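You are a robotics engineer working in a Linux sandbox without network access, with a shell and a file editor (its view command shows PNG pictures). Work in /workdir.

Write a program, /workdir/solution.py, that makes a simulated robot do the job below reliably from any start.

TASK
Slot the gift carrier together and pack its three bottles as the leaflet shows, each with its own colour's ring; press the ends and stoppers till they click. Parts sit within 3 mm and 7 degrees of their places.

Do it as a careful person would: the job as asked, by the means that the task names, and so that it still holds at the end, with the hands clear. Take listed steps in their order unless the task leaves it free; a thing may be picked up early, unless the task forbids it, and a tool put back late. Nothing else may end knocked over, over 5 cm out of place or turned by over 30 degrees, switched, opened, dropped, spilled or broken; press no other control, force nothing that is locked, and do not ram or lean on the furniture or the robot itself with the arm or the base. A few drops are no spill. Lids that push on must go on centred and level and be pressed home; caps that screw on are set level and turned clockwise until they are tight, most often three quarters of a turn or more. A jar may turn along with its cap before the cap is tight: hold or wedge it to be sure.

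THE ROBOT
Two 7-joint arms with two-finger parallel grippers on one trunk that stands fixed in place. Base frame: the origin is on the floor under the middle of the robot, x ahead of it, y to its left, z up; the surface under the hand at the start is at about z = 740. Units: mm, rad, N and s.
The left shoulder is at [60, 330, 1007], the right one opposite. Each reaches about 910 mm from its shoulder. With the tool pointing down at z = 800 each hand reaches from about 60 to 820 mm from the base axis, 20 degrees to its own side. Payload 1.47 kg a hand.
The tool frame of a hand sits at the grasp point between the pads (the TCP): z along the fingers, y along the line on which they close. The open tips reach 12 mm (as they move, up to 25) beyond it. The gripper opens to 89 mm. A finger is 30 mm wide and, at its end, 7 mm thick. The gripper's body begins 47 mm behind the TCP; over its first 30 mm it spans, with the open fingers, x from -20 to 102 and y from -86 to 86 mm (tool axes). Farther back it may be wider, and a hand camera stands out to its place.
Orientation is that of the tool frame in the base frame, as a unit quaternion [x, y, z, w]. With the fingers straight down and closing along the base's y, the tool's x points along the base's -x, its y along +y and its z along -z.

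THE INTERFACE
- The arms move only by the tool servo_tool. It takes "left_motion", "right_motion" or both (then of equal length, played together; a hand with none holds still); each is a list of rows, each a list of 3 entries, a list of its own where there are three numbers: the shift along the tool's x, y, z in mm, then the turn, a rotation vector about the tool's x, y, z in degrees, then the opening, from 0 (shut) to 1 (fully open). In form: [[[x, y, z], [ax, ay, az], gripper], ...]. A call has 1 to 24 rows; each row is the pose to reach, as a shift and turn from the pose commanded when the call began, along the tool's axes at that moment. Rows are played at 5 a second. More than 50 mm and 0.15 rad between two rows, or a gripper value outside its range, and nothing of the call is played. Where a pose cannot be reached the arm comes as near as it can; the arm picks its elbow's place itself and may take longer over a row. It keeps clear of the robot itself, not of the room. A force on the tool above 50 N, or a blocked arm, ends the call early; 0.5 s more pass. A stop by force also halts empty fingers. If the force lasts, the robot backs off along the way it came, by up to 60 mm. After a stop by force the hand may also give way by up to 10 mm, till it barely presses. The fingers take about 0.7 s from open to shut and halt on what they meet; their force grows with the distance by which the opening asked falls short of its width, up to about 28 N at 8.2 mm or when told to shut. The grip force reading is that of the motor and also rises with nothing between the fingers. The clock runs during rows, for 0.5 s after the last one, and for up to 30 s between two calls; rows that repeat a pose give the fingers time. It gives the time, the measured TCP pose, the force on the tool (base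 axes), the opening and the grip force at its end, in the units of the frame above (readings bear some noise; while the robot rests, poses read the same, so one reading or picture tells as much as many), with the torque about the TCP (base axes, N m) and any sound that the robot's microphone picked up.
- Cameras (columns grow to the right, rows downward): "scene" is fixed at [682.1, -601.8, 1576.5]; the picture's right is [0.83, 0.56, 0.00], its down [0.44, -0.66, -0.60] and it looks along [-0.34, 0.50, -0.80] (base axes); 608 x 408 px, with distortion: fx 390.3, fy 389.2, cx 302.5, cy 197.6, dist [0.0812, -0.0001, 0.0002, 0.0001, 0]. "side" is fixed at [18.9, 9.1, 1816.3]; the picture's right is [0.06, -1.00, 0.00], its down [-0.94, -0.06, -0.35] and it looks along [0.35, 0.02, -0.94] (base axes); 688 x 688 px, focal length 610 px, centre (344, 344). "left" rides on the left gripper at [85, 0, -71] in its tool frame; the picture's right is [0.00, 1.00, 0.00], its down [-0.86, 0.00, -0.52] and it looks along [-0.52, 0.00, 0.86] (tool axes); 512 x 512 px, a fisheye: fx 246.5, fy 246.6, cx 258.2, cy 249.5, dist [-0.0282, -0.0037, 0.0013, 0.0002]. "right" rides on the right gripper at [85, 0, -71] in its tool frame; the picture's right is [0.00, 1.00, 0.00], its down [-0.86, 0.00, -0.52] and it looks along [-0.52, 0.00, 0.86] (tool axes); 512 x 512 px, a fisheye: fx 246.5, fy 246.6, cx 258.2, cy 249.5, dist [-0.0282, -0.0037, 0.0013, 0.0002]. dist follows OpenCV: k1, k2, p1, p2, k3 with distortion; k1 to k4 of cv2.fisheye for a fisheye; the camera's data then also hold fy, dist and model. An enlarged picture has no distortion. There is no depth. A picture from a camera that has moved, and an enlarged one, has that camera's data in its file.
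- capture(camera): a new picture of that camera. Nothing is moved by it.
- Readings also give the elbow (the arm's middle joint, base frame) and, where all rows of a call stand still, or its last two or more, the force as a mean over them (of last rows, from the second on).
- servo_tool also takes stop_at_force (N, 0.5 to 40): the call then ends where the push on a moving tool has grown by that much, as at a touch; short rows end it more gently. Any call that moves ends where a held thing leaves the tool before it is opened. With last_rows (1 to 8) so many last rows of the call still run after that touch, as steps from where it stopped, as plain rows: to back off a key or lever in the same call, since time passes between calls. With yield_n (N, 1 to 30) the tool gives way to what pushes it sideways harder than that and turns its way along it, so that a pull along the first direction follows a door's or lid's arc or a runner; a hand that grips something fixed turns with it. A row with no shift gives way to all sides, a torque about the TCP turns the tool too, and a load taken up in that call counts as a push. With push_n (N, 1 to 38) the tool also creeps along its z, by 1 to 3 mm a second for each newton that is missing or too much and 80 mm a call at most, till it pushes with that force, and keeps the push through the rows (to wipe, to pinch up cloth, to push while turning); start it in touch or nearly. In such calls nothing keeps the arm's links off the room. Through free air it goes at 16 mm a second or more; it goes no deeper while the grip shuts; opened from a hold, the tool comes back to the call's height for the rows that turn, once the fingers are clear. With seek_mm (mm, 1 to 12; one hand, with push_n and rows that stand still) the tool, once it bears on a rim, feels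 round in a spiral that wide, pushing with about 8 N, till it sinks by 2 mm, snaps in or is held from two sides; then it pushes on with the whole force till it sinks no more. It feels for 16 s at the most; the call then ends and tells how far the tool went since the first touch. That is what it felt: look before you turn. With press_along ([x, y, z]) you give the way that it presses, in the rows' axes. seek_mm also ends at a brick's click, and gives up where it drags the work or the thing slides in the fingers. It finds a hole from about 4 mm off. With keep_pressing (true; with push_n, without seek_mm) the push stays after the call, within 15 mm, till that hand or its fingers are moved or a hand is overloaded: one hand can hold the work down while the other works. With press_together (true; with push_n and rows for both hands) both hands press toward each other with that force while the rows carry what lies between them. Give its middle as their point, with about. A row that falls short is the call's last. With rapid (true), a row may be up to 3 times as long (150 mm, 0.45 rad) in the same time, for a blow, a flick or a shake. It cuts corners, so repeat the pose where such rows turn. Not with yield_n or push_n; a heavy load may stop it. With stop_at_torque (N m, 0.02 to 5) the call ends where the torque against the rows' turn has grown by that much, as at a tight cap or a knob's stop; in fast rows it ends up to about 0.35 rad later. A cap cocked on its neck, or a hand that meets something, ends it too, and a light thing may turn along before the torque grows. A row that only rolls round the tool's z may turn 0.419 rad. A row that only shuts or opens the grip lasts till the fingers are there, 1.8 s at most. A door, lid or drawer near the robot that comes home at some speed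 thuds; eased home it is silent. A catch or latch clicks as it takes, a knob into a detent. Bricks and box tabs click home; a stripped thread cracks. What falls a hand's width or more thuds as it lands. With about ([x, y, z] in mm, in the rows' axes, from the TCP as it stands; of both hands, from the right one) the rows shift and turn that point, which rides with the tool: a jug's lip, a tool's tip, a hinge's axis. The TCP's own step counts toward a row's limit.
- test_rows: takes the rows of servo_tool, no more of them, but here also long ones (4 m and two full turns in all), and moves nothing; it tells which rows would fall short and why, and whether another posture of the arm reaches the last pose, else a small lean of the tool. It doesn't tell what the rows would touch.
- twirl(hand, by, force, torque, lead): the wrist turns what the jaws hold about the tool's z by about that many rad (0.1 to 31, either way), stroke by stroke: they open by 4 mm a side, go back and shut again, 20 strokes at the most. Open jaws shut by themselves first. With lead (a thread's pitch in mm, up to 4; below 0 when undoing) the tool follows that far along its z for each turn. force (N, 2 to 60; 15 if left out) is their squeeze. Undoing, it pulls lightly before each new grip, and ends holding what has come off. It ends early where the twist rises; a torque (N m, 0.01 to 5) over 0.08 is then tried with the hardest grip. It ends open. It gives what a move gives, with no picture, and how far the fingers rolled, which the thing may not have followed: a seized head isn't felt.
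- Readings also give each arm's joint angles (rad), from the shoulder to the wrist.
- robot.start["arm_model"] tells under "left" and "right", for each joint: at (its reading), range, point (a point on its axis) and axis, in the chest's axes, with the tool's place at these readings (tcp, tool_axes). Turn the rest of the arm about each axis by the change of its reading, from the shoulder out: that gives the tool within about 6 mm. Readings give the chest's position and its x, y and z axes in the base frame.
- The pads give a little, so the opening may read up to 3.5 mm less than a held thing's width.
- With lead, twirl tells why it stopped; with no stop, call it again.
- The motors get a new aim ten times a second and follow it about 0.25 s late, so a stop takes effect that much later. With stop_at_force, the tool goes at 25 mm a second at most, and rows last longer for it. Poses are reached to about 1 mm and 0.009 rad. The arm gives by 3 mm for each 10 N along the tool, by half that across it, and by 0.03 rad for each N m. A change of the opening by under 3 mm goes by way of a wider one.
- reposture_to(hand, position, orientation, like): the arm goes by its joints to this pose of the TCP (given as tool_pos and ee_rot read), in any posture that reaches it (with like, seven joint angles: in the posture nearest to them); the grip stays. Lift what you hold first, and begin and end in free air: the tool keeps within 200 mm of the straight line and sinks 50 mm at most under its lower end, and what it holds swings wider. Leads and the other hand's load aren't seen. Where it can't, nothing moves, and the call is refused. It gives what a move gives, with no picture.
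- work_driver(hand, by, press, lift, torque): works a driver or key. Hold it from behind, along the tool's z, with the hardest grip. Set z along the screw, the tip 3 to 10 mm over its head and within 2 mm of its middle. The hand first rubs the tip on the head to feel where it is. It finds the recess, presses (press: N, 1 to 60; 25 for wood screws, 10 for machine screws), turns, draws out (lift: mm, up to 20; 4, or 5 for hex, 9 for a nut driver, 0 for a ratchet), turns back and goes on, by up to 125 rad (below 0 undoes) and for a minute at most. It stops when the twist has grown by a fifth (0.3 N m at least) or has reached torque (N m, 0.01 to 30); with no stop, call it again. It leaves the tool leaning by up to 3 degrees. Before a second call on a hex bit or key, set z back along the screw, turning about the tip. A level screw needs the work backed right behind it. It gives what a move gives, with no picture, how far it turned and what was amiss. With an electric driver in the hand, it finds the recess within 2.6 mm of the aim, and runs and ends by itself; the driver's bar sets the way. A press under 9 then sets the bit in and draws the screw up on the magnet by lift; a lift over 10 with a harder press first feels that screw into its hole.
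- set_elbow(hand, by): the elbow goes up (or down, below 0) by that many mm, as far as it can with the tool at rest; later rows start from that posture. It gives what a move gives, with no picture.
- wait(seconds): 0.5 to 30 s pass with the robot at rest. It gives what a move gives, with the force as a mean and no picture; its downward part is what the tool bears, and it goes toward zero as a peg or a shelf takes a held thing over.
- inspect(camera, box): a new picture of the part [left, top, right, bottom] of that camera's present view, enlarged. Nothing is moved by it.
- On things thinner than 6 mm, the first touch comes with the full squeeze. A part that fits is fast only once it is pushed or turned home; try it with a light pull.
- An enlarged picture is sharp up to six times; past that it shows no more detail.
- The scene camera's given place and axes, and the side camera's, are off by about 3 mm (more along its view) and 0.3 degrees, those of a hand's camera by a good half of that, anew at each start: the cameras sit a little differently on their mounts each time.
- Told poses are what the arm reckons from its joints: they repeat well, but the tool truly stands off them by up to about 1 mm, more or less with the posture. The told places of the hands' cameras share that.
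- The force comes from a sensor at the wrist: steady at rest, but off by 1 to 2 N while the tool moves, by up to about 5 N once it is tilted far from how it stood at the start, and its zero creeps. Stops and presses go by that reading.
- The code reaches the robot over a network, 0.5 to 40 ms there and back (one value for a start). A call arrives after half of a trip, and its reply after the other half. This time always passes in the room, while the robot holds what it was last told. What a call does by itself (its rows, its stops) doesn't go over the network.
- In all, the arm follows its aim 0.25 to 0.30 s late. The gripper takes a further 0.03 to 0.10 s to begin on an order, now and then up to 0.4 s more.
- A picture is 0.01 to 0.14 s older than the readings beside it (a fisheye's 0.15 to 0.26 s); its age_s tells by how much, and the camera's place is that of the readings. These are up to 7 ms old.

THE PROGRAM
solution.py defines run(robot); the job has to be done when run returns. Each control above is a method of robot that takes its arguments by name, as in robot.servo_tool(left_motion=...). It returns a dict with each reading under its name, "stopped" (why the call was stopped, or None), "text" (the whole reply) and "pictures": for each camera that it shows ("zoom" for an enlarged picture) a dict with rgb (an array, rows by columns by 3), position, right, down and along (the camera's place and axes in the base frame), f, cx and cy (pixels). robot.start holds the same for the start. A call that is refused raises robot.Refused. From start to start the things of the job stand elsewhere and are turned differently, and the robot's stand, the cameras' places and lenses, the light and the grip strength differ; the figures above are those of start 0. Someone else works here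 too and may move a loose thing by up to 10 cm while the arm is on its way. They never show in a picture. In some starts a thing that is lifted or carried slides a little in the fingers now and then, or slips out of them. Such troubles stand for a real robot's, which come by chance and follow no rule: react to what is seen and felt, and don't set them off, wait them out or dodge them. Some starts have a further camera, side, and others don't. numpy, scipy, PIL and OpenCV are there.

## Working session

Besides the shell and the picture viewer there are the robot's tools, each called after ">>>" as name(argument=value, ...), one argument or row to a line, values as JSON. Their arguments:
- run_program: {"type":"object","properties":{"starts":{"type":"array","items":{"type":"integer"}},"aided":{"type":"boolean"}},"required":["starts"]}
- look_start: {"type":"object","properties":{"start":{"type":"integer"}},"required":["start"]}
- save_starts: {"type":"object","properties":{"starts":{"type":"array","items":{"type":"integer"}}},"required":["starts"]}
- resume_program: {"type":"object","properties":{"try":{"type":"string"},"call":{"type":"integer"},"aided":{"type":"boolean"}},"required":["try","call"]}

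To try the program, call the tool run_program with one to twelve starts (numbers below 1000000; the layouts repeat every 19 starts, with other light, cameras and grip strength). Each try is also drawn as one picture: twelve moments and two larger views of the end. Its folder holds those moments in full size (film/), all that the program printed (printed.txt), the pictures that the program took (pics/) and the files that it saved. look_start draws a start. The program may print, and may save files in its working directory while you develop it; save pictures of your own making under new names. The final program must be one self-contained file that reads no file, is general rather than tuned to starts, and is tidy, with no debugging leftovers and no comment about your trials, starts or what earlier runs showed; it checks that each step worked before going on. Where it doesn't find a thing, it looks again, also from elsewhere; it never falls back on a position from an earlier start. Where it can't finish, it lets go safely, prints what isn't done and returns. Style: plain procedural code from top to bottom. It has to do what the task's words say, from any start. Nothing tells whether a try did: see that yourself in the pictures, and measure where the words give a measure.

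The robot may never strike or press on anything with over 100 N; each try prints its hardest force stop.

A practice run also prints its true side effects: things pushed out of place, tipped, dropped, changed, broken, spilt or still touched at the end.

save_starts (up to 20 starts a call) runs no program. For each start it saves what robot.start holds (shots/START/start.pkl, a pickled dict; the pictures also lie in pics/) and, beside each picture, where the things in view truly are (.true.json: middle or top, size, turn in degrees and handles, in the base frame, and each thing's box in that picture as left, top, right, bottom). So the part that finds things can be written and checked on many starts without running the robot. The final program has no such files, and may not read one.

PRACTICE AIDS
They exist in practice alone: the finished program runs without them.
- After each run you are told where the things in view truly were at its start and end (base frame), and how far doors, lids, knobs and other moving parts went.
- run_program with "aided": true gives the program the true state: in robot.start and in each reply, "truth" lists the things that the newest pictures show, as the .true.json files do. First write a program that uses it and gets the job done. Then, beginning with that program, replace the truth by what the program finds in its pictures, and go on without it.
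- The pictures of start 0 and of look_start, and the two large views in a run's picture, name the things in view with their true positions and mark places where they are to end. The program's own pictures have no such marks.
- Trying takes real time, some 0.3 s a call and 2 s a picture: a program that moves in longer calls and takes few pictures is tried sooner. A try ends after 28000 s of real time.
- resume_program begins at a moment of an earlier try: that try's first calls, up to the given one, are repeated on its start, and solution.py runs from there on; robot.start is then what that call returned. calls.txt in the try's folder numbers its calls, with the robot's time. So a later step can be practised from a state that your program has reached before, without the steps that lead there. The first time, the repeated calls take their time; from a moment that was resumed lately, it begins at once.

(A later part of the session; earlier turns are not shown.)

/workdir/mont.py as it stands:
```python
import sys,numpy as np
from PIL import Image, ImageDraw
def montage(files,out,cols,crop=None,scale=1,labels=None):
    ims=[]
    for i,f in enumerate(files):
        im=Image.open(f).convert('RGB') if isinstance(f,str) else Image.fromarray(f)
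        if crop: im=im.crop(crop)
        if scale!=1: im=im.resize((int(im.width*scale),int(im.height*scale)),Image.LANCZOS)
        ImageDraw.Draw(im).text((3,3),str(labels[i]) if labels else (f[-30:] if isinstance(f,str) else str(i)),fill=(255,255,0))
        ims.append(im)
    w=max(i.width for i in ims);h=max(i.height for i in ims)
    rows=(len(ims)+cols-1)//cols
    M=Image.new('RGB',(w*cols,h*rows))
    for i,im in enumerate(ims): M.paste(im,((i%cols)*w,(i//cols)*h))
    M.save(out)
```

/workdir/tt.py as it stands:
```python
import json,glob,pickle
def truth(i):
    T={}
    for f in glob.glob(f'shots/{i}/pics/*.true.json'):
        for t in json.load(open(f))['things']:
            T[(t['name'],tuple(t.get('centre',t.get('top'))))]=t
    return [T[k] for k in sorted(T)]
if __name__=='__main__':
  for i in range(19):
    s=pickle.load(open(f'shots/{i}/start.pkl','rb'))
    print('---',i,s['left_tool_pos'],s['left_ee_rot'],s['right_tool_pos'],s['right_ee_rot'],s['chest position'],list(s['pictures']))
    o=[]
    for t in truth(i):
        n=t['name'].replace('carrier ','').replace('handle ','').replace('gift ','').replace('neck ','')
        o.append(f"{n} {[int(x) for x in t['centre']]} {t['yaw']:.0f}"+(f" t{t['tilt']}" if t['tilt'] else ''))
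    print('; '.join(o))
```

```bash
cd /workdir && sed -n 1,125p src/d_plan.py; cat dev/ed.py dev/t11.py dev/t8.py dev/sm.sh lg.sh dev/x2.py
```

```text
# ---------------------------------------------------------------- room to move
# The room is a map of heights. Copy n of it has everything grown by n cells.

MAP_CORNER, MAP_SIZE = np.array([-200.0, -1000.0]), (750, 1000)
SKINS = {kind: surface_points(shape["solids"], 1.4) for kind, shape in SHAPES.items()}
LOADS = {kind: surface_points(shape["solids"], 12.0) for kind, shape in SHAPES.items()}
CRUISE = 915.0
FINGERS_DOWN = np.diag([1.0, -1.0, -1.0, 1.0])


def map_cells(points):
    return tuple(np.clip(np.round((points[..., :2] - MAP_CORNER) / GRID).astype(int), 0, np.array(MAP_SIZE) - 1).T)


def room_maps(cell, without=()):
    heights = np.full(MAP_SIZE, cell["unseen"], np.float32)
    for thing in cell["things"]:
        if thing["state"] != "held" and not any(thing is other for other in without):
            points = carry(thing["pose"], SKINS[thing["kind"]])
            np.maximum.at(heights, map_cells(points), points[:, 2].astype(np.float32))
    back, left = map_cells(cell["table"][[1, 3]])
    heights[back:], heights[:, left:] = 3000, 3000
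    for shoulder in SHOULDER.values():
        cv2.circle(heights, [int(index) for index in map_cells(shoulder)[::-1]], int(95 / GRID), 1150, -1)
    maps = [heights]
    for level in range(12):
        grown = cv2.dilate(maps[-1], cv2.getStructuringElement((cv2.MORPH_RECT, cv2.MORPH_CROSS)[level % 2], (3, 3)))
        maps.append(grown + np.float32(GRID / 4) * (grown > TRAY_FLOOR + 2))
    return np.array(maps)


def clearance(maps, points):
    rows, columns = map_cells(points)
    return GRID * ((points[:, 2] > maps[:, rows, columns]).all(1).sum() - 1)


@lru_cache(None)
def hand_points(*widths):
    solids = [hand_solids(width) for width in widths]
    points = np.concatenate([surface_points(solids[0][:6], 9.0)]
                            + [surface_points(each[[6, 7, 11, 12]], 4.0) for each in solids]
                            + [surface_points(each[[8, 9, 10, 13, 14, 15]], 8.0) for each in solids])
    return points[(points[:, 2] > -112) | (np.abs(points[:, 0]) > 30)]


def tool_over(point, heading, tilt=0.0):
    """The tool with its camera toward the heading and its fingers leaning that way by the tilt."""
    return standing(*point, heading) @ turn(y=-tilt) @ FINGERS_DOWN


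def bearing_from(hand, point):
    return np.degrees(np.arctan2(*(point[:2] - SHOULDER[hand][:2])[::-1]))


def arm_joints(hand, tool):
    """The wrist, the elbow at its highest, and how much farther the arm could stretch."""
    shoulder, fingers = SHOULDER[hand], tool[:3, 2]
    flange = tool[:3, 3] - 247 * fingers
    outward = (flange - shoulder) * [1, 1, 0]
    wrist = flange - 76 * unit(outward - outward @ fingers * fingers)
    span, line = np.linalg.norm(wrist - shoulder), unit(wrist - shoulder)
    along = (297.7 ** 2 - 351.2 ** 2 + span ** 2) / (2 * span)
    elbow = shoulder + along * line + np.sqrt(max(297.7 ** 2 - along ** 2, 0)) * unit(UP - line[2] * line)
    folded = min((wrist - shoulder) @ unit(outward) - 110, span - 120,
                 np.linalg.norm((flange - shoulder * [1, -1, 1])[:2]) - 270)
    return wrist, elbow, min(649 - span, folded)


def arm_points(hand, tool):
    wrist, elbow, _ = arm_joints(hand, tool)
    angles = np.arange(12) * np.pi / 6
    sleeve = np.concatenate([np.c_[42 * np.cos(angles), 42 * np.sin(angles), np.full(12, z)] for z in (-150, -200, -250)])
    outer = unit(np.cross(UP, wrist - SHOULDER[hand])) * OUTWARD[hand]
    parts, asides = np.meshgrid(np.linspace(0, 0.8, 10), [-55, -20, 20, 55, 90, 120])
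    drops = np.where(np.abs(asides) < 30, 55, 35)
    forearm = wrist + parts[..., None] * (elbow - wrist) + asides[..., None] * outer - drops[..., None] * UP
    points = np.concatenate([carry(tool, sleeve), forearm.reshape(-1, 3)])
    return points[np.linalg.norm((points - SHOULDER[hand])[:, :2], axis=1) > 130]


def height_needed(maps, hand, tool, points):
    """How high the tool must be to pass here, with these points that ride with it."""
    points = np.concatenate([carry(tool, points), arm_points(hand, tool)])
    return tool[2, 3] + (maps[-1][map_cells(points)] + 14 - points[:, 2]).max()


def at_height(pose, height):
    return shift(z=height - pose[2, 3]) @ pose


def station_cost(maps, hand, tool, points):
    """How awkward it is to hold the tool there; infinite where it cannot be."""
    wrist, elbow, spare = arm_joints(hand, tool)
    roll = abs(wrap(yaw_of(tool) - bearing_from(hand, tool[:3, 3] - 247 * tool[:3, 2])))
    if spare < 14 or roll > 152:
        return np.inf
    room, arm_room = clearance(maps, carry(tool, points)), clearance(maps, arm_points(hand, tool))
    if room < 2 or arm_room < 6:
        return np.inf
    bend = np.degrees(np.arccos(unit(wrist - elbow) @ tool[:3, 2]))
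    crossing = max(0.0, -OUTWARD[hand] * tool[1, 3]) / 250
    return 10 / room + 30 / arm_room + 40 / spare + (roll / 150) ** 4 + max(0.0, 28 - bend) / 8 + crossing


def route(maps, hand, start, goal, points, roll=None, least=5):
    """Poses that lead from start to goal, over everything and round the shoulder; None if there are none."""
    ends = []
    for pose in (start, goal):
        bearing = bearing_from(hand, pose[:3, 3])
        ends.append(np.r_[bearing, np.linalg.norm((pose[:3, 3] - SHOULDER[hand])[:2]), pose[2, 3],
                          wrap(yaw_of(pose) - bearing), untwist(turn(z=-yaw_of(pose)) @ pose @ FINGERS_DOWN)[3:]])
    if roll is not None:
        ends[0][3] = roll + wrap(ends[0][3] - roll)
    change = ends[1] - ends[0]
    best = np.inf, None
    for pull, lateness in product((0, 70, -70, 150, -150, 250), (1, 3, 1 / 3)):
        length = np.linalg.norm((goal - start)[:2, 3]) * 1.2 + 3 * abs(pull) + 4 * np.abs(change[3:]).max()
        poses = []
        for part in np.linspace(0, 1, int(length / 16) + 2):
            bearing, radius, height = ends[0][:3] + part * change[:3]
            turned = 1 - (1 - part) ** (1 / lateness) if lateness < 1 else part ** lateness
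            radius -= pull * min(1.0, 4 * part, 4 * (1 - part))
            heading, *lean = ends[0][3:] + turned * change[3:]
import re
def sub(f,a,b,n=1):
    s=open('/workdir/src/'+f).read(); assert s.count(a)>=1,(f,a); assert n!=1 or s.count(a)==1,(f,a,s.count(a)); open('/workdir/src/'+f,'w').write(s.replace(a,b))
def fn(f,name,new):
    s=open('/workdir/src/'+f).read(); m=re.search(r'^def '+name+r'\(.*?(?=^\S|\Z)',s[0:],re.S|re.M)
    i=s.index('def '+name+'('); j=re.search(r'\n\n\n|\n*\Z',s[i:]).start()+i
    open('/workdir/src/'+f,'w').write(s[:i]+new.strip('\n')+s[j:] if new.strip() else s[:i]+s[j:].lstrip('\n'))
import sys; sys.path.insert(0,'/workdir/dev')
from t8 import *
import dv
exec('def brief'+open('dev/hooks.py').read().split('def brief')[1].split('_find_kind')[0]); dv.brief=brief
def at(t): return t['pose'][:3,3].round()
def lg(*a):
    if not (a[0]=='STEP' and 'HELPER' not in a[4] and float(a[4].split('cost ')[1])<14): print('  ',*a,flush=True)
dv.log=lg; dv.at=at; dv.T0=time.time()
def pick(c,t,p): c['held'][p['hand']]=t; return True
def put_down(c,h,seat): t=c['held'][h]; t['pose']=seat; c['held'][h]=None; return True
def push(c,t,way): lg("PUSH",t['kind'],way); t['pose']=shift(*way)@t['pose']; return True
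def bring(c,h,p,seat,gate): t=c['held'][h]; t.update(pose=p['seat'],state='set',seat=seat); c['held'][h]=None; return True
dv.stays_in_seat=lambda *a:True; dv.pick=pick; dv.put_down=put_down; dv.push=push; dv.bring_and_fit=bring; dv.search_table=lambda *a,**k:0
for i in map(int,sys.argv[1:]):
    c=world(i); c.update(held=dict.fromkeys(HANDS),steps=carrier_steps(),rearranged=True,clearings=0); t0=time.time()
    build(c); print('layout',i,'left',len(c['steps']),round(time.time()-t0),flush=True)
import sys; sys.path.insert(0,'/workdir/dev')
from dv import *
def world(i):
    tb,W=pickle.load(open(f'v/w{i}.pkl','rb')); T=tthings(truth(i))
    W=[t for t in W if t['kind'] in('leaflet','parts tray','bottle tray','stopper')]+[t for t in T if t['kind']!='stopper']
    for t in W:
        if t['kind']=='stopper': stand_on_ground(t,W)
        if t['kind']=='floor' and t['pose'][1,0]<0: t['pose']=t['pose']@turn(z=180)
    return dict(things=W,table=tb,unseen=TABLE)
if __name__=='__main__':
 for i in map(int,sys.argv[1:]):
    c=world(i); W=c['things']; o=[]; t0=time.time(); F=of_kind(W,'floor')[0]
    bar=of_kind(W,'bar')[0]
    if i in(0,1,3,7,18,8): bar['state']='held'
    for k,col,seat in carrier_steps():
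        pl=place_on_carrier(W,k,seat); C=[t for t in of_kind(W,k,col) if t['state']=='loose']
        if not C: bar['pose']=pl['pose']; bar['state']='set'; m=room_maps(c,[bar]); b=min((best_place(m,h,k,grip_pose(k,a,t),pl)[0]+TILTS[t],h[0],t) for h in HANDS for a in(-117,117) for t in TILTS); o.append(f'(bar {b[0]:.0f}{b[1]}{b[2]})'); continue
        P=[(plan_move(c,t,pl),t) for t in C]; G=[p for p in P if p[0]]
        if G: p,t=min(G,key=lambda a:a[0]['cost']); o.append(f"{k[:3]}{p['cost']:.0f}{p['hand'][0]}"+(f"/{p['tilt']}" if p['tilt'] else '')+(f"a{p['along']}" if p['along'] else '')+(f"d{p['drop']:.0f}" if k=='ring' and p['drop']>5 else ''))
        else:
            t=C[0]; m=room_maps(c,[t]); m2=room_maps(c,[t]+pl.get('beside',[]))
            pk=''.join(h[0] for h in HANDS if min(best_pick(m,h,t,grip_pose(k,a,tl))[0] for a in GRIPS[k][2] for tl in TILTS)<99)
            pu=''.join(h[0] for h in HANDS if min(best_place(m2,h,k,grip_pose(k,a,tl),pl)[0] for a in GRIPS[k][2] for tl in TILTS)<99)
            o.append(f'**{k.upper()}[{pk}>{pu}]')
        t['pose']=pl['pose']; t['state']='set'
    print(i,f"{time.time()-t0:.0f}s ({F['pose'][0,3]:.0f},{F['pose'][1,3]:.0f},{yaw_of(F['pose']):.0f})",*o,flush=True)
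#!/bin/bash
# sm.sh START... : only the unusual lines of the newest log
for s in "$@"; do echo "== $s"; /workdir/lg.sh $s | python3 -c "
import sys,re
step=''
for l in sys.stdin:
    l=l.rstrip(); p=False
    if l.startswith('STEP'):
        key=l.split(']')[0]; p=key==step.split(']')[0]; step=l; shown=False
        if p: print('AGAIN',l); shown=True
        continue
    m=re.search(r'met ([\d.]+) share ([\d.]+)',l)
    if l.startswith(' see'):
        if 'floor 19' in l or 'floor 1 ' in l and 'peg' in step: break
        p=(0<float(m[1])<.7) or (float(m[1])==0 and 'bottle 1' not in l) or 0<float(m[2])<.4
    elif l.startswith(' held'):
        a=[[float(x) for x in g.split()] for g in re.findall(r'\[([^\]]*)\]',l)]; p=max(a[0])<.7 or max(map(abs,a[1]))>1.6
    elif l.startswith(' feel'): p=not l.startswith(' feel [0. 0.]')
    elif l.startswith(' home?'): p=float(l.split()[1])>(12.7 if 'peg' in step else 21 if 'ring' in step else 1.5) or ('False' in l and ('end' in step or 'stopper' in step))
    elif l.startswith(' . '): p='heard: snap' not in l and not ('STOP' in l and ('force=1' in l or 'force=3.0' in l))
    elif l.startswith((' bar to',' elbow','table',' mount')): p=False
    else: p=True
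    if p:
        if step and not shown: print(step); shown=True
        print(l)
"; done
#!/bin/bash
# lg.sh START [all]  : newest log of that start
d=$(ls -d /workdir/runs/*_start$1 | tail -1)
if [ -z "$2" ]; then grep -v '^    \. [^!]*$' $d/log.txt | grep -v '^  find\|^world' | sed 's/ lag \[[^]]*\]//; s/stopped in row.*/STOP/; s/  */ /g' | tr -d "'" | cut -c1-200; else sed 's/stopped in row.*/STOP/; s/  */ /g' $d/log.txt | tr -d "'"| cut -c1-220; fi
# drop test
def devdrop(cell, hand, goal, part):
    maps = room_maps(cell); roll = OUTWARD[hand] * np.degrees(cell["reply"][hand + "_joint angles"][6])
    poses = route(maps, hand, cell["aim"][hand], goal, riding_points(cell, hand), roll)
    if poses:
        P = along_path(cell["aim"][hand], poses[:1], 35.0) + along_path(poses[0], poses[1:], 40.0)
        P = P[:max(2, int(part * len(P)))]
        play(cell, hand, P[:-1]); cell["opening"][hand] = cell["held"][hand]["width"] + 12; play(cell, hand, P[-1:] * 3)
    else: set_fingers(cell, hand, 60)
    set_fingers(cell, hand, 0.0)
    log('DROPPED', cell["held"][hand]["kind"], tool_pose(cell, hand)[:3, 3].round(0))
def run(robot):
    cell = new_cell(robot); survey(cell)
    rng = np.random.default_rng(int(abs(robot.start['left_tool_pos'][0]) * 10))
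    floor = of_kind(cell["things"], "floor")[0]; floor["pose"] = floor["pose"] @ turn(z=180 * (floor["pose"][1, 0] < 0))
    for step in KINDS:
        kind, colour, seat = carrier_steps()[step]
        try:
            plan, thing = plan_step(cell, kind, colour, seat)
            log('TEST', kind, plan and brief(plan), round(time.time() - T0))
            if not plan or not pick(cell, thing, plan):
                for h in HANDS:
                    if cell['held'][h]: free_hand(cell, h)
                continue
            old = [t for t in cell['things']]
            devdrop(cell, plan['hand'], plan['gate'] @ plan['grip'], rng.uniform(0.15, 0.8))
            cell['held'][plan['hand']] = None; x, y, _ = middle_of(thing)[0]
            keep = list(WANTED); ok = find_again(cell, thing, [thing['rested']])
            if not ok:
                WANTED[:] = [(k, c, min(n, len(of_kind(cell['things'], k, c)))) for k, c, n in WANTED]; log('LOST'); continue
            new = [t for t in of_kind(cell['things'], kind, colour) if not any(t is o for o in old)]
            if not new or not fallen(new[0]): log('UPRIGHT'); continue
            thing = new[0]; place = place_on_carrier(cell['things'], kind, seat); t0 = time.time()
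            plan = plan_move(cell, thing, place); log('PLAN', plan and brief(plan), round(time.time() - t0))
            if not plan:
                log('RELAY', make_handy(cell, thing, place), round(time.time() - t0))
                if any(thing is t for t in cell['things']) and not any(cell['held'].values()): plan = plan_move(cell, thing, place); log('PLAN', plan and brief(plan))
            if plan and pick(cell, thing, plan):
                h = plan['hand']; log('HANDED', kind); sight_held(cell, h, look(cell, h, outline_of(thing)))
            else: log('NOT HANDED', kind)
            for h in HANDS:
                if cell['held'][h]: free_hand(cell, h)
            if any(cell['held'].values()): log('STUCK'); break
        except Exception as e:
            import traceback; log('EXC', traceback.format_exc()); break
    for hand in HANDS: park(cell, hand)
    log('END', time.time() - T0)
KINDS = [4, 2, 0, 16, 12, 6]
```

```bash
cd /workdir && cat src/b_vision.py; cat src/c_find.py
```

```text
# ---------------------------------------------------------------- colours
# A colour is a range of log(red / green), log(blue / green) and log brightness, each
# counted from the table's as the same camera sees it.

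COLOURS = {
    "table": ((-0.09, 0.07), (-0.07, 0.09), (-0.9, 0.6)),
    "grey": ((0.04, 0.22), (-0.22, -0.02), (-1.5, -0.15)),
    "paper": ((0.06, 0.26), (-0.3, -0.06), (-0.1, 0.9)),
    "dark": ((0.25, 0.8), (-0.6, -0.1), (-2.2, 0.2)),
    "light": ((0.15, 0.6), (-0.9, -0.3), (-1.2, 0.7)),
    "green": ((-3.0, -0.15), (-3.0, -0.22), (-1.1, 0.6)),
    "glass": ((-2.0, 0.18), (-3.0, -0.3), (-3.0, -0.5)),
    "red": ((0.68, 5.0), (-1.0, 0.3), (-3.0, 0.5)),
    "yellow": ((0.1, 0.65), (-5.0, -0.78), (-1.8, 0.6)),
    "blue": ((-2.0, 0.45), (0.16, 5.0), (-3.0, 0.3)),
}


def table_colour(views):
    logs = np.log(np.concatenate([view["rgb"][::4, ::4].reshape(-1, 3) for view in views]) + 4.0)
    logs = logs[(logs.mean(1) > 4.1) & (logs[:, 2] - logs[:, 0] < 0.7) & (logs[:, 2] - logs[:, 1] < 0.35)]
    blueness = logs[:, 2] - logs[:, 0]
    low, high = np.percentile(blueness, [80, 96])
    return np.median(logs[(blueness >= low) & (blueness <= high)], 0)


def likeness(view, rgb, colour):
    logs = np.log(rgb + np.float32(4)) - view["table"].astype(np.float32)
    marks = (logs[..., 0] - logs[..., 1], logs[..., 2] - logs[..., 1], logs.mean(-1))
    margins = [np.minimum(mark - low, high - mark) / soft
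               for mark, (low, high), soft in zip(marks, COLOURS[colour], (0.08, 0.08, 0.3))]
    return np.clip(np.minimum.reduce(margins) + 0.5, 0, 1)


def colours_at(view, pixels):
    pixels = pixels.astype(np.float32)
    return cv2.remap(view["rgb"], pixels[..., 0], pixels[..., 1], cv2.INTER_LINEAR, borderMode=cv2.BORDER_REPLICATE)


def colour_share(thing, views, others):
    """How much of the thing has its own colour in the views."""
    shares = []
    for view in views:
        points = rows_in_sight(carry(thing["pose"], SHAPES[thing["kind"]]["patches"]), thing, view, others)
        if len(points):
            shares += list(likeness(view, colours_at(view, project(view, points)[None]), thing["colour"])[0])
    return float(np.mean(shares)) if shares else 0.0


def mask_out(view, solids, pose, grow):
    """Marks what the solids hide as not to be looked at."""
    mask = view["clear"].astype(np.uint8)
    for solid in solids + grow * np.array([0, 0, 0, 1, 1, 1, 0]):
        points = carry(pose, surface_points([solid], max(4.0, solid[3:6].max() / 6)))
        points = points[unit(points - view["pose"][:3, 3]) @ view["pose"][:3, 2] > 0.55]
        if len(points) > 2:
            hull = cv2.convexHull(np.round(project(view, points)).astype(np.int32))
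            cv2.fillConvexPoly(mask, hull, 0)
            cv2.polylines(mask, [hull], True, 0, 3)
    return dict(view, clear=mask > 0)


# ---------------------------------------------------------------- searching
# Pictures are laid on level planes. Where they agree on a colour and an outline, a thing's
# cross-section is there. A section: height, half length, half width (0: round), hole, colour.

GRID = 2.0
SECTIONS = {
    "floor": [(16, 112, 46, 0, None)],
    "bar": [(12, 120, 8, 0, None)],
    "end": [(212, 15, 4.5, 0, None), (150, 22, 4.5, 0, None), (40, 46, 4.5, 0, None)],
    "side": [(50, 110, 3, 0, None)],
    "divider": [(52, 42, 3, 0, None)],
    "bottle": [(40, 27, 0, 0, None), (86, 27, 0, 0, None), (150, 13, 0, 0, "glass")],
    "ring": [(12, 21.5, 0, 16.5, None)],
    "stopper": [(23, 14, 0, 0, None)],
    "peg": [(31, 6.5, 0, 0, None)],
    "fallen bar": [(16, 120, 6, 0, None)],
    "fallen stopper": [(14, 14, 8, 0, None)],
    "fallen peg": [(6.5, 6.5, 8, 0, None)],
    "parts tray": [(10, 148, 129, 0, None)],
    "bottle tray": [(10, 148, 129, 0, None)],
    "leaflet": [(0, 20, 210, 0, None)],
}


def plane_points(area, height, gap):
    xs, ys = np.arange(area[0], area[1], gap), np.arange(area[2], area[3], gap)
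    return np.stack(np.meshgrid(xs, ys, [height], indexing="ij"), -1)[:, :, 0]


def plane_maps(views, area, height, colour, gap=GRID):
    """How much of the colour lies on the plane, and its edges by twice their direction."""
    points = plane_points(area, height, gap)
    sums, weights = np.zeros((3,) + points.shape[:2], np.float32), np.zeros(points.shape[:2], np.float32)
    for view in views:
        pixels = project(view, points.reshape(-1, 3)).reshape(*points.shape[:2], 2)
        clear = cv2.erode(clear_at(view, pixels).astype(np.uint8), np.ones((3, 3)))
        if not clear.any():
            continue
        rgb = colours_at(view, np.clip(pixels, -9, 999))
        logs = np.log(rgb + np.float32(20))
        along, across = cv2.Sobel(logs, -1, 0, 1) / 8, cv2.Sobel(logs, -1, 1, 0) / 8
        strength = (along ** 2 + across ** 2).sum(2) + 0.004
        weight = clear * ((view["focal"][0] / np.linalg.norm(points - view["pose"][:3, 3], axis=2)) ** 2)
        sums += weight * np.array([likeness(view, rgb, colour), (along ** 2 - across ** 2).sum(2) / strength,
                                   2 * (along * across).sum(2) / strength])
        weights += weight
    return sums / (weights + 0.15), weights


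def section_stencil(section, yaw):
    _, half_x, half_y, hole, _ = section
    margin = 5 + min(half_x, half_y or half_x) / 5
    count = int((np.hypot(half_x, half_y) + margin) / GRID) + 2
    east, north = np.meshgrid(*[np.arange(-count, count + 1) * GRID] * 2, indexing="ij")
    cos, sin = np.cos(np.radians(yaw)), np.sin(np.radians(yaw))
    x, y = east * cos + north * sin, north * cos - east * sin
    outside = np.maximum(abs(x) - half_x, abs(y) - half_y) if half_y else np.hypot(x, y) - half_x
    if hole:
        outside = np.maximum(outside, hole - np.hypot(x, y))
    counts = ~((x > 0.8 * half_x) & (half_y > 5 * half_x))
    inner = np.clip(0.3 - outside / GRID, 0, 1) * (outside > -3 * margin)
    outer = (outside > 1) * (outside < margin + 1) * counts
    rim = np.exp(-(outside / 1.6) ** 2) * counts
    direction = 2 * np.arctan2(*np.gradient(outside)[::-1])
    return np.array([inner / inner.sum() - outer / outer.sum(), 0.7 * rim * np.cos(direction) / rim.sum(),
                     0.7 * rim * np.sin(direction) / rim.sum()], np.float32)


def search(views, kind, colour, area, bases, yaws, count):
    """The likeliest poses of such a thing with its middle in the area, best first."""
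    sections = SECTIONS[kind]
    pad = section_stencil(max(sections, key=lambda section: section[1]), 0).shape[1] // 2
    wide = np.array(area) + pad * GRID * np.array([-1, 1, -1, 1])
    layers = [[plane_maps(views, wide, base + section[0], section[4] or colour)[0] for section in sections]
              for base in bases]
    rows, columns = layers[0][0].shape[1:]
    size = fft.next_fast_len(rows, True), fft.next_fast_len(columns, True)
    layers = fft.rfft2(np.array(layers), size)
    best, chosen = np.full((rows - 2 * pad, columns - 2 * pad), -9.0), np.zeros((rows - 2 * pad, columns - 2 * pad, 2))
    for yaw in yaws:
        stencils = [section_stencil(section, yaw) for section in sections]
        stencils = [np.pad(stencil, [(0, 0)] + [(pad - stencil.shape[1] // 2, 0)] * 2) for stencil in stencils]
        spectra = np.conj([fft.rfft2(stencil, size) for stencil in stencils])
        for base, layer in zip(bases, layers):
            scores = fft.irfft2((layer * spectra).sum((0, 1)), size)[:best.shape[0], :best.shape[1]] / len(sections)
            chosen[scores > best] = base, yaw
            best = np.maximum(best, scores)
    peaks = np.argwhere(best >= cv2.dilate(best, np.ones((9, 9))))
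    peaks = peaks[np.argsort(-best[tuple(peaks.T)])[:count]]
    return [(best[i, j], standing(area[0] + i * GRID, area[2] + j * GRID, *chosen[i, j])) for i, j in peaks]


def colour_evidence(view, colour, area, things):
    """1 where the view shows the colour over the table, -1 where it shows another, else 0."""
    for thing in things:
        view = mask_out(view, SHAPES[thing["kind"]]["solids"], thing["pose"], 0.5)
    pixels = np.indices(view["clear"].shape)[::-1].transpose(1, 2, 0)
    rays = np.dstack([(pixels - view["centre"]) / view["focal"], np.ones(pixels.shape[:2])]) @ view["pose"][:3, :3].T
    ground = view["pose"][:2, 3] + rays[..., :2] / rays[..., 2:] * (TABLE - view["pose"][2, 3])
    over_table = ((ground > area[0::2]) & (ground < area[1::2])).all(2)
    evidence = (likeness(view, view["rgb"], colour) * (1 + over_table) - 1) * view["clear"]
    return cv2.GaussianBlur(evidence.astype(np.float32), (0, 0), 1.5)


def evidence_at(views, evidences, points):
    for view, evidence in zip(views, evidences):
        pixels = np.clip(project(view, points.reshape(-1, 3)), -99, 599).reshape(len(points), -1, 2).astype(np.float32)
        yield np.where(points[..., 2] > TABLE, cv2.remap(evidence, pixels, None, cv2.INTER_LINEAR), -1), pixels


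def search_any_way(views, cloud, colour, area, things):
    """Places and turns at which a cloud of points best fills what the views show of the colour, best first."""
    rng, evidences = np.random.default_rng(0), [colour_evidence(view, colour, area, things) for view in views]
    cloud = cloud[rng.permutation(len(cloud))[:90]]
    spots = np.concatenate([plane_points(area, TABLE + height, 8.0) for height in (5, 20, 35, 55, 80, 110)])
    seeds = cv2.blur(sum(values for values, _ in evidence_at(views, evidences, spots)), (2, 2)).ravel()
    places = spots.reshape(-1, 3)[np.argsort(-seeds)[rng.integers(0, 300, 3000)]]
    turns, scores = Rotation.random(len(places), 0).as_matrix(), np.full(len(places), -np.inf)
    for size in np.geomspace(1, 0.05, 200):
        steps = rng.normal(size=(len(places), 6)) * size * rng.uniform(0.2, 1.5, (len(places), 1))
        moved, turned = places + 14 * steps[:, :3], turns @ Rotation.from_rotvec(0.5 * steps[:, 3:]).as_matrix()
        filled = np.zeros(len(places))
        for values, pixels in evidence_at(views, evidences, moved[:, None] + cloud @ turned.transpose(0, 2, 1)):
            u, v = (pixels - pixels.mean(1, keepdims=True)).T
            filled += (values.mean(1) - 0.2) * np.sqrt(np.abs(u.var(0) * v.var(0) - (u * v).mean(0) ** 2))
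        better = filled > scores
        places[better], turns[better], scores[better] = moved[better], turned[better], filled[better]
        order = np.argsort(-scores)[:max(150, int(0.98 * len(places)))]
        places, turns, scores = places[order], turns[order], scores[order]
    return [twist(six) for six in np.c_[places, Rotation.from_matrix(turns).as_rotvec(degrees=True)]]


# ---------------------------------------------------------------- measuring

def edge_clues(thing, view, others, frame, reach):
    """For each edge sample, up to three picture edges near it.

    Gives their offsets in mm, their strengths, and how the sample's own offset changes with a
    twist of the thing about the frame and with a twist of the camera.
    """
    rows = edge_samples(thing, view, others)
    if len(rows) == 0:
        return np.zeros((0, 3)), np.zeros((0, 3)), np.zeros((0, 12))
    points = rows[:, :3]
    pixels = project(view, points)
    slopes = np.stack([project(view, points + 0.1 * axis) - pixels for axis in np.eye(3)], 2) * 10
    along = unit(np.einsum("nij,nj->ni", slopes, rows[:, 3:6]))
    across = along[:, ::-1] * [1, -1]
    facing = np.einsum("ni,nij->nj", across, slopes)
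    scale = np.linalg.norm(facing, axis=1)
    facing /= scale[:, None]
    stride = np.clip(scale / 3, 1, 2.5)[:, None]
    half = int(np.clip(reach * np.median(scale / stride[:, 0]) + 3, 5, 45))
    steps = np.arange(-half, half + 1) * stride
    line = pixels[:, None] + steps[..., None] * across[:, None]
    rgb = np.mean([colours_at(view, line + along[:, None] * stride[..., None] * aside) for aside in (-2, -1, 0, 1, 2)], 0)
    change = np.linalg.norm(rgb[:, 2:] - rgb[:, :-2], axis=2)
    contrast = change / (np.minimum(rgb[:, 2:], rgb[:, :-2]).mean(2) + 50)
    strength = contrast ** 2 / (contrast ** 2 + 0.12 ** 2)
    inward = np.sign((facing * rows[:, 6:9]).sum(1))[:, None]
    own = likeness(view, rgb, thing["colour"])
    inside = np.where(inward > 0, np.roll(own, -2, 1), np.roll(own, 2, 1))[:, 1:-1]
    strength *= np.where(inward == 0, 0.7, 1 - 0.6 * rows[:, 9:] * (1 - inside))
    before, middle, after = change[:, :-2], change[:, 1:-1], change[:, 2:]
    strength = strength[:, 1:-1] * (middle >= before) * (middle > after) * clear_at(view, line[:, 2:-2])
    offsets = steps[:, 2:-2] + stride * np.clip(0.5 * (after - before) / (2 * middle - before - after + 1e-6), -1, 1)
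    offsets /= scale[:, None]
    order = np.argsort(-strength * np.exp(-0.5 * (offsets / reach) ** 2), 1)[:, :3]
    columns = []
    for pose, sign in ((frame, 1), (view["pose"], -1)):
        normals = facing @ pose[:3, :3]
        columns += [sign * normals, sign * np.radians(np.cross(carry(inverse(pose), points), normals))]
    return np.take_along_axis(offsets, order, 1), np.take_along_axis(strength, order, 1), np.hstack(columns)


def all_clues(group, views, others, frame, reach):
    clues = [edge_clues(thing, view, others, frame, reach) for thing in group for view in views]
    return [np.concatenate(part) for part in zip(*clues)]


def weigh_clues(offsets, strengths, expected, blur):
    """The weight of each sample, and the offset that its picture edges speak for."""
    nearness = strengths * np.exp(-0.5 * ((offsets - expected[:, None]) / blur) ** 2)
    total = nearness.sum(1)
    return total / (total + 0.25), (nearness * offsets).sum(1) / (total + 1e-9)


def measure(group, views, others, spread, frame=None):
    """Moves the group as one onto its edges in the views; gives the share of edges that are met.

    The spread says how far off the group may be, along and about the axes of the frame.
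    """
    spread = np.array(spread, float)
    start = frame = group[0]["pose"] if frame is None else frame
    size = max(np.linalg.norm(middle_of(thing)[0] - frame[:3, 3]) + middle_of(thing)[1] for thing in group)
    reach = 2 * np.hypot(spread[:3].max(), 0.7 * size * np.radians(spread[3:].max())) + 1.5
    draws = np.random.default_rng(0).normal(size=(1200, 6)) * np.linspace(0, 1.3, 1200)[:, None]
    weights = np.zeros(0)
    for stage, (reach, blurs) in enumerate([(reach, (1.5, 1.0, 0.8)), (3.0, (0.8, 0.6, 0.5, 0.45, 0.45))]):
        offsets, strengths, slopes = all_clues(group, views, others, frame, reach)
        if len(offsets) < 8:
            return 0.0
        slopes, done, steps = slopes[:, :6], untwist(inverse(start) @ frame), np.zeros((1, 6))
        if stage == 0:
            few = slice(None, None, len(offsets) // 400 + 1)
            misses = offsets[few] - (draws * spread @ slopes[few].T)[..., None]
            scores = (strengths[few] / (1 + (misses / (0.8 + reach / 10)) ** 2)).max(2).mean(1)
            steps = (draws * spread)[np.argsort(0.002 * (draws ** 2).sum(1) - scores)[:8]]
        results = []
        for step in steps:
            for blur in blurs:
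                weights, aims = weigh_clues(offsets, strengths, slopes @ step, blur)
                weighted = slopes.T * weights * min(1.0, 300 / len(weights))
                step = np.linalg.solve(weighted @ slopes + np.diag(spread ** -2.0), weighted @ aims - done / spread ** 2)
            results.append((weights.mean() - 0.002 * ((step / spread) ** 2).sum(), step))
        moved = frame @ twist(max(results, key=lambda result: result[0])[1])
        for thing in group:
            thing["pose"] = moved @ inverse(frame) @ thing["pose"]
        frame = moved
    return float(weights.mean() / 0.75)


LIES_FLAT = (3.0, 3.0, 0.4, 0.08, 0.08, 2.0)
MOUNT_SPREAD = np.array([2.0, 2.0, 3.0, 0.2, 0.2, 0.2])


def true_mount(mount, views, things, others):
    """The camera's place on the hand that makes views from all round agree about the things."""
    start = mount
    for blur in (3.0, 2.0, 1.3, 0.8, 0.6, 0.5, 0.45):
        matrix, vector = np.diag(MOUNT_SPREAD ** -2.0), -untwist(inverse(start) @ mount) / MOUNT_SPREAD ** 2
        seen, parts = [dict(view, pose=view["tool"] @ mount) for view in views], []
        for thing in things:
            offsets, strengths, slopes = all_clues([thing], seen, others, thing["pose"], 2 * blur + 1.5)
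            weights, aims = weigh_clues(offsets, strengths, np.zeros(len(offsets)), blur)
            weighted = slopes.T * weights * min(1.0, 1200 / (len(weights) + 1))
            normal, pull = weighted @ slopes, weighted @ aims
            pull[2] -= (thing["pose"][2, 3] - thing["base"]) / LIES_FLAT[2] ** 2
            own = np.linalg.inv(normal[:6, :6] + np.diag(np.array(LIES_FLAT) ** -2.0))
            matrix += normal[6:, 6:] - normal[6:, :6] @ own @ normal[:6, 6:]
            vector += pull[6:] - normal[6:, :6] @ own @ pull[:6]
            parts.append((own @ pull[:6], own @ normal[:6, 6:]))
        step = np.linalg.solve(matrix, vector)
        mount = mount @ twist(step)
        for thing, (alone, coupling) in zip(things, parts):
            thing["pose"] = thing["pose"] @ twist((alone - coupling @ step) * [1, 1, 1, 0, 0, 1])
    return mount


# ---------------------------------------------------------------- finding the things

KIT = [("end", "light", 79, 100, 0), ("end", "light", 79, 52, 0), ("divider", "dark", 79, 4, 0),
       ("divider", "dark", 79, -42, 0), ("side", "light", -76, 0, 90), ("side", "light", -121, 0, 90)]
WANTED = ([("floor", "dark", 1)] + [("bottle", colour, 1) for colour in BOTTLE_ORDER]
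          + [("ring", colour, 1) for colour in BOTTLE_ORDER]
          + [("stopper", "dark", 3), ("peg", "green", 2), ("end", "light", 2), ("side", "light", 2),
             ("divider", "dark", 2), ("bar", "dark", 1)])
ROUND = ("bottle", "ring", "stopper", "peg")
ASKEW = np.array([0.6, 0.6, 1.3, 0.8, 0.8, 0.6])
LEAST_SCORE = {"floor": 2.3, "bottle": 1.85, "ring": 2.0, "stopper": 2.35, "peg": 2.0, "end": 2.1, "side": 2.3,
               "divider": 2.4, "bar": 2.3}


def of_kind(things, kind, colour=None):
    return [thing for thing in things if thing["kind"] == kind and colour in (None, thing["colour"])]


def without_trays(things):
    return [thing for thing in things if "tray" not in thing["kind"]]


def table_extent(views):
    """Near, far, right and left edge of the table top."""
    area, gap = (0, 1300, -1000, 1000), 5.0
    share = cv2.blur(plane_maps(views, area, TABLE, "table", gap)[0][0], (3, 3)) > 0.3
    _, labels, stats, _ = cv2.connectedComponentsWithStats(share.astype(np.uint8))
    share = np.isin(labels, 1 + np.flatnonzero(stats[1:, 4] > 0.15 * stats[1:, 4].max()))
    xs, ys = np.flatnonzero(share.sum(1) > 30), np.flatnonzero(share.sum(0) > 30)
    return np.array([area[0] + gap * xs[0], area[0] + gap * xs[-1], area[2] + gap * ys[0], area[2] + gap * ys[-1]])


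def ground_under(things, point):
    for tray_ in of_kind(things, "parts tray") + of_kind(things, "bottle tray"):
        if (np.abs(carry(inverse(tray_["pose"]), point)[:2]) < [146, 127]).all():
            return TRAY_FLOOR
    return TABLE


def stand_on_ground(thing, things):
    thing["pose"] = standing(*thing["pose"][:2, 3], ground_under(things, thing["pose"][:3, 3]), yaw_of(thing["pose"]))


def settle(thing, things, slack=0.0):
    """Lifts a thing out of the ground; lays a fallen one flat on it if it nearly is."""
    ground = ground_under(things, middle_of(thing)[0])
    if fallen(thing):
        frame = thing["pose"] @ inverse(LIES[thing["kind"]])
        flat = standing(*frame[:2, 3], ground, yaw_of(frame)) @ LIES[thing["kind"]]
        if np.abs(carry(flat - thing["pose"], SHAPES[thing["kind"]]["edges"][:, :3])[:, 2]).max() < 2.5:
            thing["pose"] = flat
    lowest = carry(thing["pose"], SHAPES[thing["kind"]]["edges"][:, :3])[:, 2].min()
    thing["pose"] = shift(z=max(0.0, ground - slack - lowest)) @ thing["pose"]


def find_leaflet(views, area):
    for score, pose in search(views, "leaflet", "paper", area, [TABLE], np.arange(-40, 41, 2), 1):
        leaflet = new_thing("leaflet", "paper", pose @ shift(-20) @ LEAFLET_LEAN)
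        if score + measure([leaflet], views, [], (6, 6, 2, 0.5, 1, 2)) > 1.1:
            return [leaflet]
    return []


def find_trays(views, area, things):
    """Both trays, and the plates that stand in the holders of one of them."""
    places = search(views, "parts tray", "grey", area, [TABLE], np.arange(-30, 31, 2), 12)
    trials = []
    for score, pose in places:
        group = [new_thing("parts tray", "grey", pose)]
        group += [new_thing(kind, colour, pose @ standing(x, y, 6, yaw)) for kind, colour, x, y, yaw in KIT]
        if score > 0.55 and all(np.abs(pose - trial[1][0]["pose"])[:2, 3].max() > 12 for trial in trials):
            trials.append((measure(group, views, things + group, (8, 8, 0.5, 0.1, 0.1, 2)), group))
    found = []
    if trials and max(trial[0] for trial in trials) > 0.3:
        group = max(trials, key=lambda trial: trial[0])[1]
        found = group[:1] + [plate_ for plate_ in group[1:]
                             if measure([plate_], views, things + group, (1, 1, 0.5, 0.2, 0.2, 0.5)) > 0.3]
    for score, pose in places:
        if score > 0.6 and all(np.abs(pose - tray_["pose"])[:2, 3].max() > 230 for tray_ in found[:1]):
            found.append(new_thing("bottle tray", "grey", pose))
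            measure(found[-1:], views, things + found, (5, 3, 0.5, 0.1, 0.1, 1))
            break
    return found


def overlaps(thing, other):
    points = carry(thing["pose"], SHAPES[thing["kind"]]["edges"][:, :3])
    points = carry(inverse(other["pose"]), points + 0.3 * (middle_of(thing)[0] - points))
    solids = SHAPES[other["kind"]]["solids"]
    offsets = np.abs(points[:, None] - solids[:, :3])
    offsets[..., 0] = np.where(solids[:, 6] > 0, np.hypot(offsets[..., 0], offsets[..., 1]), offsets[..., 0])
    return (offsets < solids[:, 3:6]).all(2).any(1).mean() > 0.25


def plainness(thing, views, things, spread, frame=None):
    return 2 * measure([thing], views, things, spread, frame) + colour_share(thing, views, things)


def standing_guesses(views, kind, colour, area, things, count):
    yaws = [0] if kind in ROUND else np.arange(0, 180, {"floor": 3, "end": 6, "divider": 5}.get(kind, 2))
    bases = {"bar": [TABLE + 2, TABLE + 14], "floor": [TABLE]}.get(kind, [TABLE + 3])
    for score, pose in search(views, kind, colour, area, bases, yaws, count + (2 if kind in ROUND else 6)):
        thing = new_thing(kind, colour, pose)
        if kind == "bar":
            spread = (3, 3, 5, 1, 1.5, 1.5)
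        else:
            stand_on_ground(thing, things)
            spread = (3, 3, 1.5, 0.1, 0.1, 0.1 if kind in ROUND else 2)
        yield score + plainness(thing, views, things, spread), thing


def fallen_guesses(views, kind, colour, area, things, count):
    yaws = np.arange(0, 180, 10 if kind in ROUND else 3)
    spread = (3, 3, 4, 4, 0.1, 8) if kind in ROUND else (3, 3, 5, 1, 1.5, 1.5)
    for score, pose in search(views, "fallen " + kind, colour, area, [TABLE + 2, TABLE + 14], yaws, count + 5):
        for frame in (pose, pose @ turn(z=180)):
            thing = new_thing(kind, colour, frame @ LIES[kind])
            yield score + plainness(thing, views, things, spread, frame) - 0.35 * (kind in ROUND), thing


def tumbled_fit(views, kind, colour, things, pose):
    """Measures such a thing from the pose; a fallen one comes back with its y axis up."""
    thing = new_thing(kind, colour, pose)
    for size in (5.0, 4.0, 2.0):
        score = plainness(thing, views, things, size * ASKEW, shift(*middle_of(thing)[0]))
    if fallen(thing):
        spin = -np.degrees(np.arctan2(*thing["pose"][2, :2]))
        thing["pose"] = thing["pose"] @ turn(z=spin if kind in ROUND else 180 * round(spin / 180))
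    return score + 0.5, thing


def tumbled_guesses(views, kind, colour, area, things):
    shape, centre, rng = SHAPES[kind], middle_of(new_thing(kind, colour, np.eye(4)))[0], np.random.default_rng(0)
    cloud = surface_points(shape["solids"] - [0, 0, 0, 2, 2, 2, 0], 8.0)
    cloud = (shape["patches"] * [0.85, 0.85, 1] if kind in ROUND else cloud) - centre
    starts = []
    for pose in search_any_way(views, cloud, colour, area, without_trays(things)):
        if len(starts) < 8 and all(np.abs((pose - other)[:3, 2:] * [40, 1]).sum() > 10 for other in starts):
            starts.append(pose)
    fits = [tumbled_fit(views, kind, colour, things, pose @ shift(*-centre)) for pose in starts]
    for hop in range(18):
        pose = max(fits, key=lambda fit: fit[0])[1]["pose"] @ shift(*centre)
        if hop % 7 == 4:
            pose = pose @ turn(x=90 if kind == "bar" else 180)
        else:
            pose = shift(z=rng.normal() * 9) @ pose @ turn(*rng.normal(size=3) * 4)
        fits.append(tumbled_fit(views, kind, colour, things, pose @ shift(*-centre)))
    score, thing = max(fits, key=lambda fit: fit[0])
    if kind == "bar" and thing["pose"][2, 2] < -0.7:
        thing["pose"] = thing["pose"] @ shift(z=12) @ turn(x=180)
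    yield score, thing


def find_kind(views, kind, colour, area, things, count, lost):
    """Up to that many things of the kind that are not yet among the things, the plainest first."""
    trials, found = list(standing_guesses(views, kind, colour, area, things, count)), []
    if kind == "bar" or lost and kind in ("stopper", "peg"):
        trials += fallen_guesses(views, kind, colour, area, things, count)
    if lost and kind in ("end", "side", "divider", "bar", "bottle"):
        trials += tumbled_guesses(views, kind, colour, area, things)
    for score, thing in sorted(trials, key=lambda trial: -trial[0]):
        settle(thing, things)
        if score > LEAST_SCORE[kind] and not any(overlaps(thing, other) for other in without_trays(things) + found):
            found.append(thing)
    log('  find', colour, kind, [f'{s:.2f}{"F" * int(fallen(t))}' for s, t in sorted(trials, key=lambda t: -t[0])[:count + 3]], [at(t) for t in found[:count]])  #dev
    return found[:count]


def missing_from(things):
    return [(kind, colour, count - len(of_kind(things, kind, colour))) for kind, colour, count in WANTED
            if len(of_kind(things, kind, colour)) < count]


def find_things(views, table, things, only=None, lost=False):
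    """Adds to the things what they lack and the views show; lost ones may lie any way."""
    area = table + [4, -80, 10, -10]
    if not of_kind(things, "leaflet"):
        things += find_leaflet(views, area)
    for leaflet in of_kind(things, "leaflet"):
        views = [mask_out(view, SHAPES["leaflet"]["solids"], leaflet["pose"], 0) for view in views]
    if not only and not of_kind(things, "parts tray") + of_kind(things, "bottle tray"):
        things += find_trays(views, area, things)
    for kind, colour, count in missing_from(things):
        if only in (None, kind):
            things += find_kind(views, kind, colour, area, things, count, lost)
```

```bash
cd /workdir && for d in runs/030_* runs/02[6-9]_*; do [ -f $d/log.txt ] && awk -v d=$d '/^STEP/{s=$3} s=="peg" && /see v.* bar 1/{printf "%s/%s ", $6, $8} END{print d}' $d/log.txt; done | grep '/.* ' | head -50; cat dev/dv.py dev/ov.py | head -70
```

```text
1.01/0.90 0.96/1.00 0.86/0.99 runs/030_start100
0.99/0.89 0.96/0.83 0.81/1.00 runs/030_start101
1.01/1.00 0.95/0.72 0.75/1.00 runs/030_start102
1.01/0.90 1.01/0.87 0.70/1.00 runs/030_start45
0.31/1.00 0.15/0.11 runs/030_start46
0.98/0.92 1.00/0.65 0.94/0.98 runs/030_start47
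0.98/0.86 0.96/0.79 0.99/0.70 0.91/0.97 runs/030_start48
1.00/0.79 0.97/0.64 0.89/0.98 runs/030_start53
0.99/0.94 0.99/1.00 0.82/1.00 runs/026_start2
1.00/0.92 1.01/0.93 0.81/0.99 runs/026_start38
0.99/1.00 0.88/1.00 0.63/0.99 runs/026_start41
0.98/0.79 0.97/0.91 0.81/1.00 runs/026_start42
1.02/1.00 0.96/0.84 0.80/1.00 runs/026_start44
0.98/1.00 runs/026_start45
0.98/0.88 0.98/0.84 0.93/0.99 runs/026_start46
1.01/0.91 0.98/0.70 0.90/0.97 runs/026_start51
1.01/0.98 0.95/0.85 0.81/1.00 runs/026_start54
0.98/0.86 0.95/0.82 0.88/0.99 runs/026_start55
0.97/0.93 1.00/0.99 0.65/1.00 runs/026_start56
1.00/0.84 0.98/0.90 0.98/0.92 1.02/1.00 1.01/0.95 0.73/1.00 runs/028_start2
1.00/0.93 0.93/0.93 0.80/1.00 runs/028_start39
0.96/0.91 1.07/1.00 0.67/1.00 runs/028_start41
0.99/0.94 1.00/0.82 0.93/0.98 runs/028_start46
0.95/0.67 0.97/0.72 0.80/1.00 runs/028_start49
0.95/0.61 0.97/0.83 0.87/0.97 runs/028_start50
1.00/0.84 0.98/0.60 0.89/0.98 runs/028_start53
"""offline helpers"""
import sys,json,glob,re,ast,pickle,time,copy,os
os.environ['OPENBLAS_NUM_THREADS']='1'
sys.path.insert(0,'/workdir'); sys.path.insert(0,'/workdir/dev')
def log(*a): pass
def shot(*a): pass
for f in sorted(glob.glob('/workdir/src/*.py')): exec(compile(open(f).read(),f,'exec'))
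np.set_printoptions(suppress=True,precision=2,linewidth=200); cv2.setNumThreads(1)
from mont import montage
from tt import truth
MOUNT0=np.eye(4); MOUNT0[:3,:3]=Rotation.from_matrix(np.array([[0,1,0],[-.8556,0,-.5176],[-.5176,0,.8556]]).T).as_matrix(); MOUNT0[:3,3]=85,0,-71.2
def loadv(f,hand=None,w=89):
    c=json.load(open(f.replace('.png','.json'))); rgb=cv2.imread(f)[:,:,::-1].astype(np.float32)
    P=np.eye(4); P[:3,:3]=Rotation.from_matrix(np.array([c['right'],c['down'],c['along']]).T).as_matrix(); P[:3,3]=c['position']
    v=dict(rgb=rgb,pose=P,focal=np.array([c['f'],c.get('fy',c['f'])]),centre=np.array([c['cx'],c['cy']]),dist=c.get('dist',[0]*4),model=c.get('model','pinhole'),covers=[],hand=hand,file=f,clear=np.ones(rgb.shape[:2],bool))
    if hand: v['tool']=P@inverse(MOUNT0); v=mask_out(v,np.delete(hand_solids(w),[4,5],0),v['tool'],2)
    return v
HT={'floor':16,'end':214,'side':50,'divider':52,'bar':12,'bottle':150,'ring':12,'stopper':26,'peg':34}
def tthings(L):
    out=[]
    for t in L:
        n=t['name'].split(); k=n[-1]
        if k not in HT: continue
        col=n[0] if k in('bottle','ring') else {'end':'light','side':'light','peg':'green'}.get(k,'dark')
        T=standing(*t['centre'],t['yaw']+(90 if k in('end','divider') else 0))@turn(x=90 if t['tilt']==90 else 0)@shift(z=-HT[k]/2)
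        out.append(new_thing(k,col,T))
    return out
def rdir(st): return glob.glob(f'/workdir/runs/00[78]_start{st}')[0]
def survey(st,zoom=True):
    d=rdir(st)+'/pics/'
    if zoom: F=sorted(glob.glob(d+'*zoom.png'))[:8]
    else: F=[f for f in sorted(glob.glob(d+'*left.png')+glob.glob(d+'*right.png')) if '000_' not in f][:8]
    V=[loadv(f,'left' if i<4 else 'right') for i,f in enumerate(F)]
    for h in (V[:4],V[4:]):
        r=table_colour(h)
        for v in h: v['table']=r
    return V
def overlay(v,things,others=None,s=2):
    im=cv2.resize((v['rgb']*np.where(v['clear'],1,.6)[...,None]).astype(np.uint8),None,fx=s,fy=s,interpolation=cv2.INTER_CUBIC)
    for t in things:
        r=edge_samples(t,v,others if others is not None else things)
        for u,k in zip(project(v,r[:,:3]),r[:,6:9].any(1)):
            cv2.circle(im,tuple(np.round(((u+.5)*s-.5)*8).astype(int).tolist()),5,(255,0,255) if k else (0,255,255),-1,cv2.LINE_AA,3)
    return im
def calviews(st,hand):
    L=[l for l in open(rdir(st)+'/log.txt') if l.startswith(hand+' pos')][:4]
    F=sorted(glob.glob(rdir(st)+'/pics/*zoom.png'))[8:]; F=F[:4] if hand=='left' else F[6:10]
    V=[]
    for l,f in zip(L,F):
        p,q=[ast.literal_eval(x) for x in re.findall(r'\[[^\]]*\]',l)[:2]]
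        v=loadv(f,hand); T=shift(*p); T[:3,:3]=Rotation.from_quat(q).as_matrix(); v['told']=v['pose']; v['tool']=T; v['pose']=T@MOUNT0; V.append(v)
    return V
def runview(run,n):
    d=glob.glob(f'/workdir/runs/{run}')[0]; V=pickle.load(open(d+'/views.pkl','rb'))
    F=[f for f in sorted(glob.glob(d+'/pics/*.png'),key=lambda f:int(os.path.basename(f).split('_')[0])) if not os.path.basename(f).startswith('000_')]
    v=dict(V[n]); v['rgb']=cv2.imread(F[n])[:,:,::-1].astype(np.float32); v['clear']=np.ones(v['rgb'].shape[:2],bool); v['file']=F[n]; v['n']=n
    return mask_out(v,np.delete(hand_solids(v['w']),[3,4,5],0),v['tool'],0.3)
"""ov.py RUN n n n ... : overlays of logged views"""
import sys; sys.path.insert(0,'/workdir/dev')
from dv import *
ims=[]
for n in sys.argv[2:]:
    plain=n.endswith('p'); v=runview(sys.argv[1],int(n.rstrip('p'))); T=[t for t in v.get('things',[]) if t['kind'] in GRIPS or t['kind']=='floor'] if not plain else []
    o=cv2.resize(overlay(v,T,v.get('things',[])),(640,640),interpolation=cv2.INTER_AREA); cv2.putText(o,n,(5,25),0,.8,(255,255,255),2); ims.append(o)
while len(ims)%3 and len(ims)>3: ims.append(ims[0]*0)
cv2.imwrite('v/a.png',np.vstack([np.hstack(ims[i:i+3]) for i in range(0,len(ims),3)])[:,:,::-1])
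```

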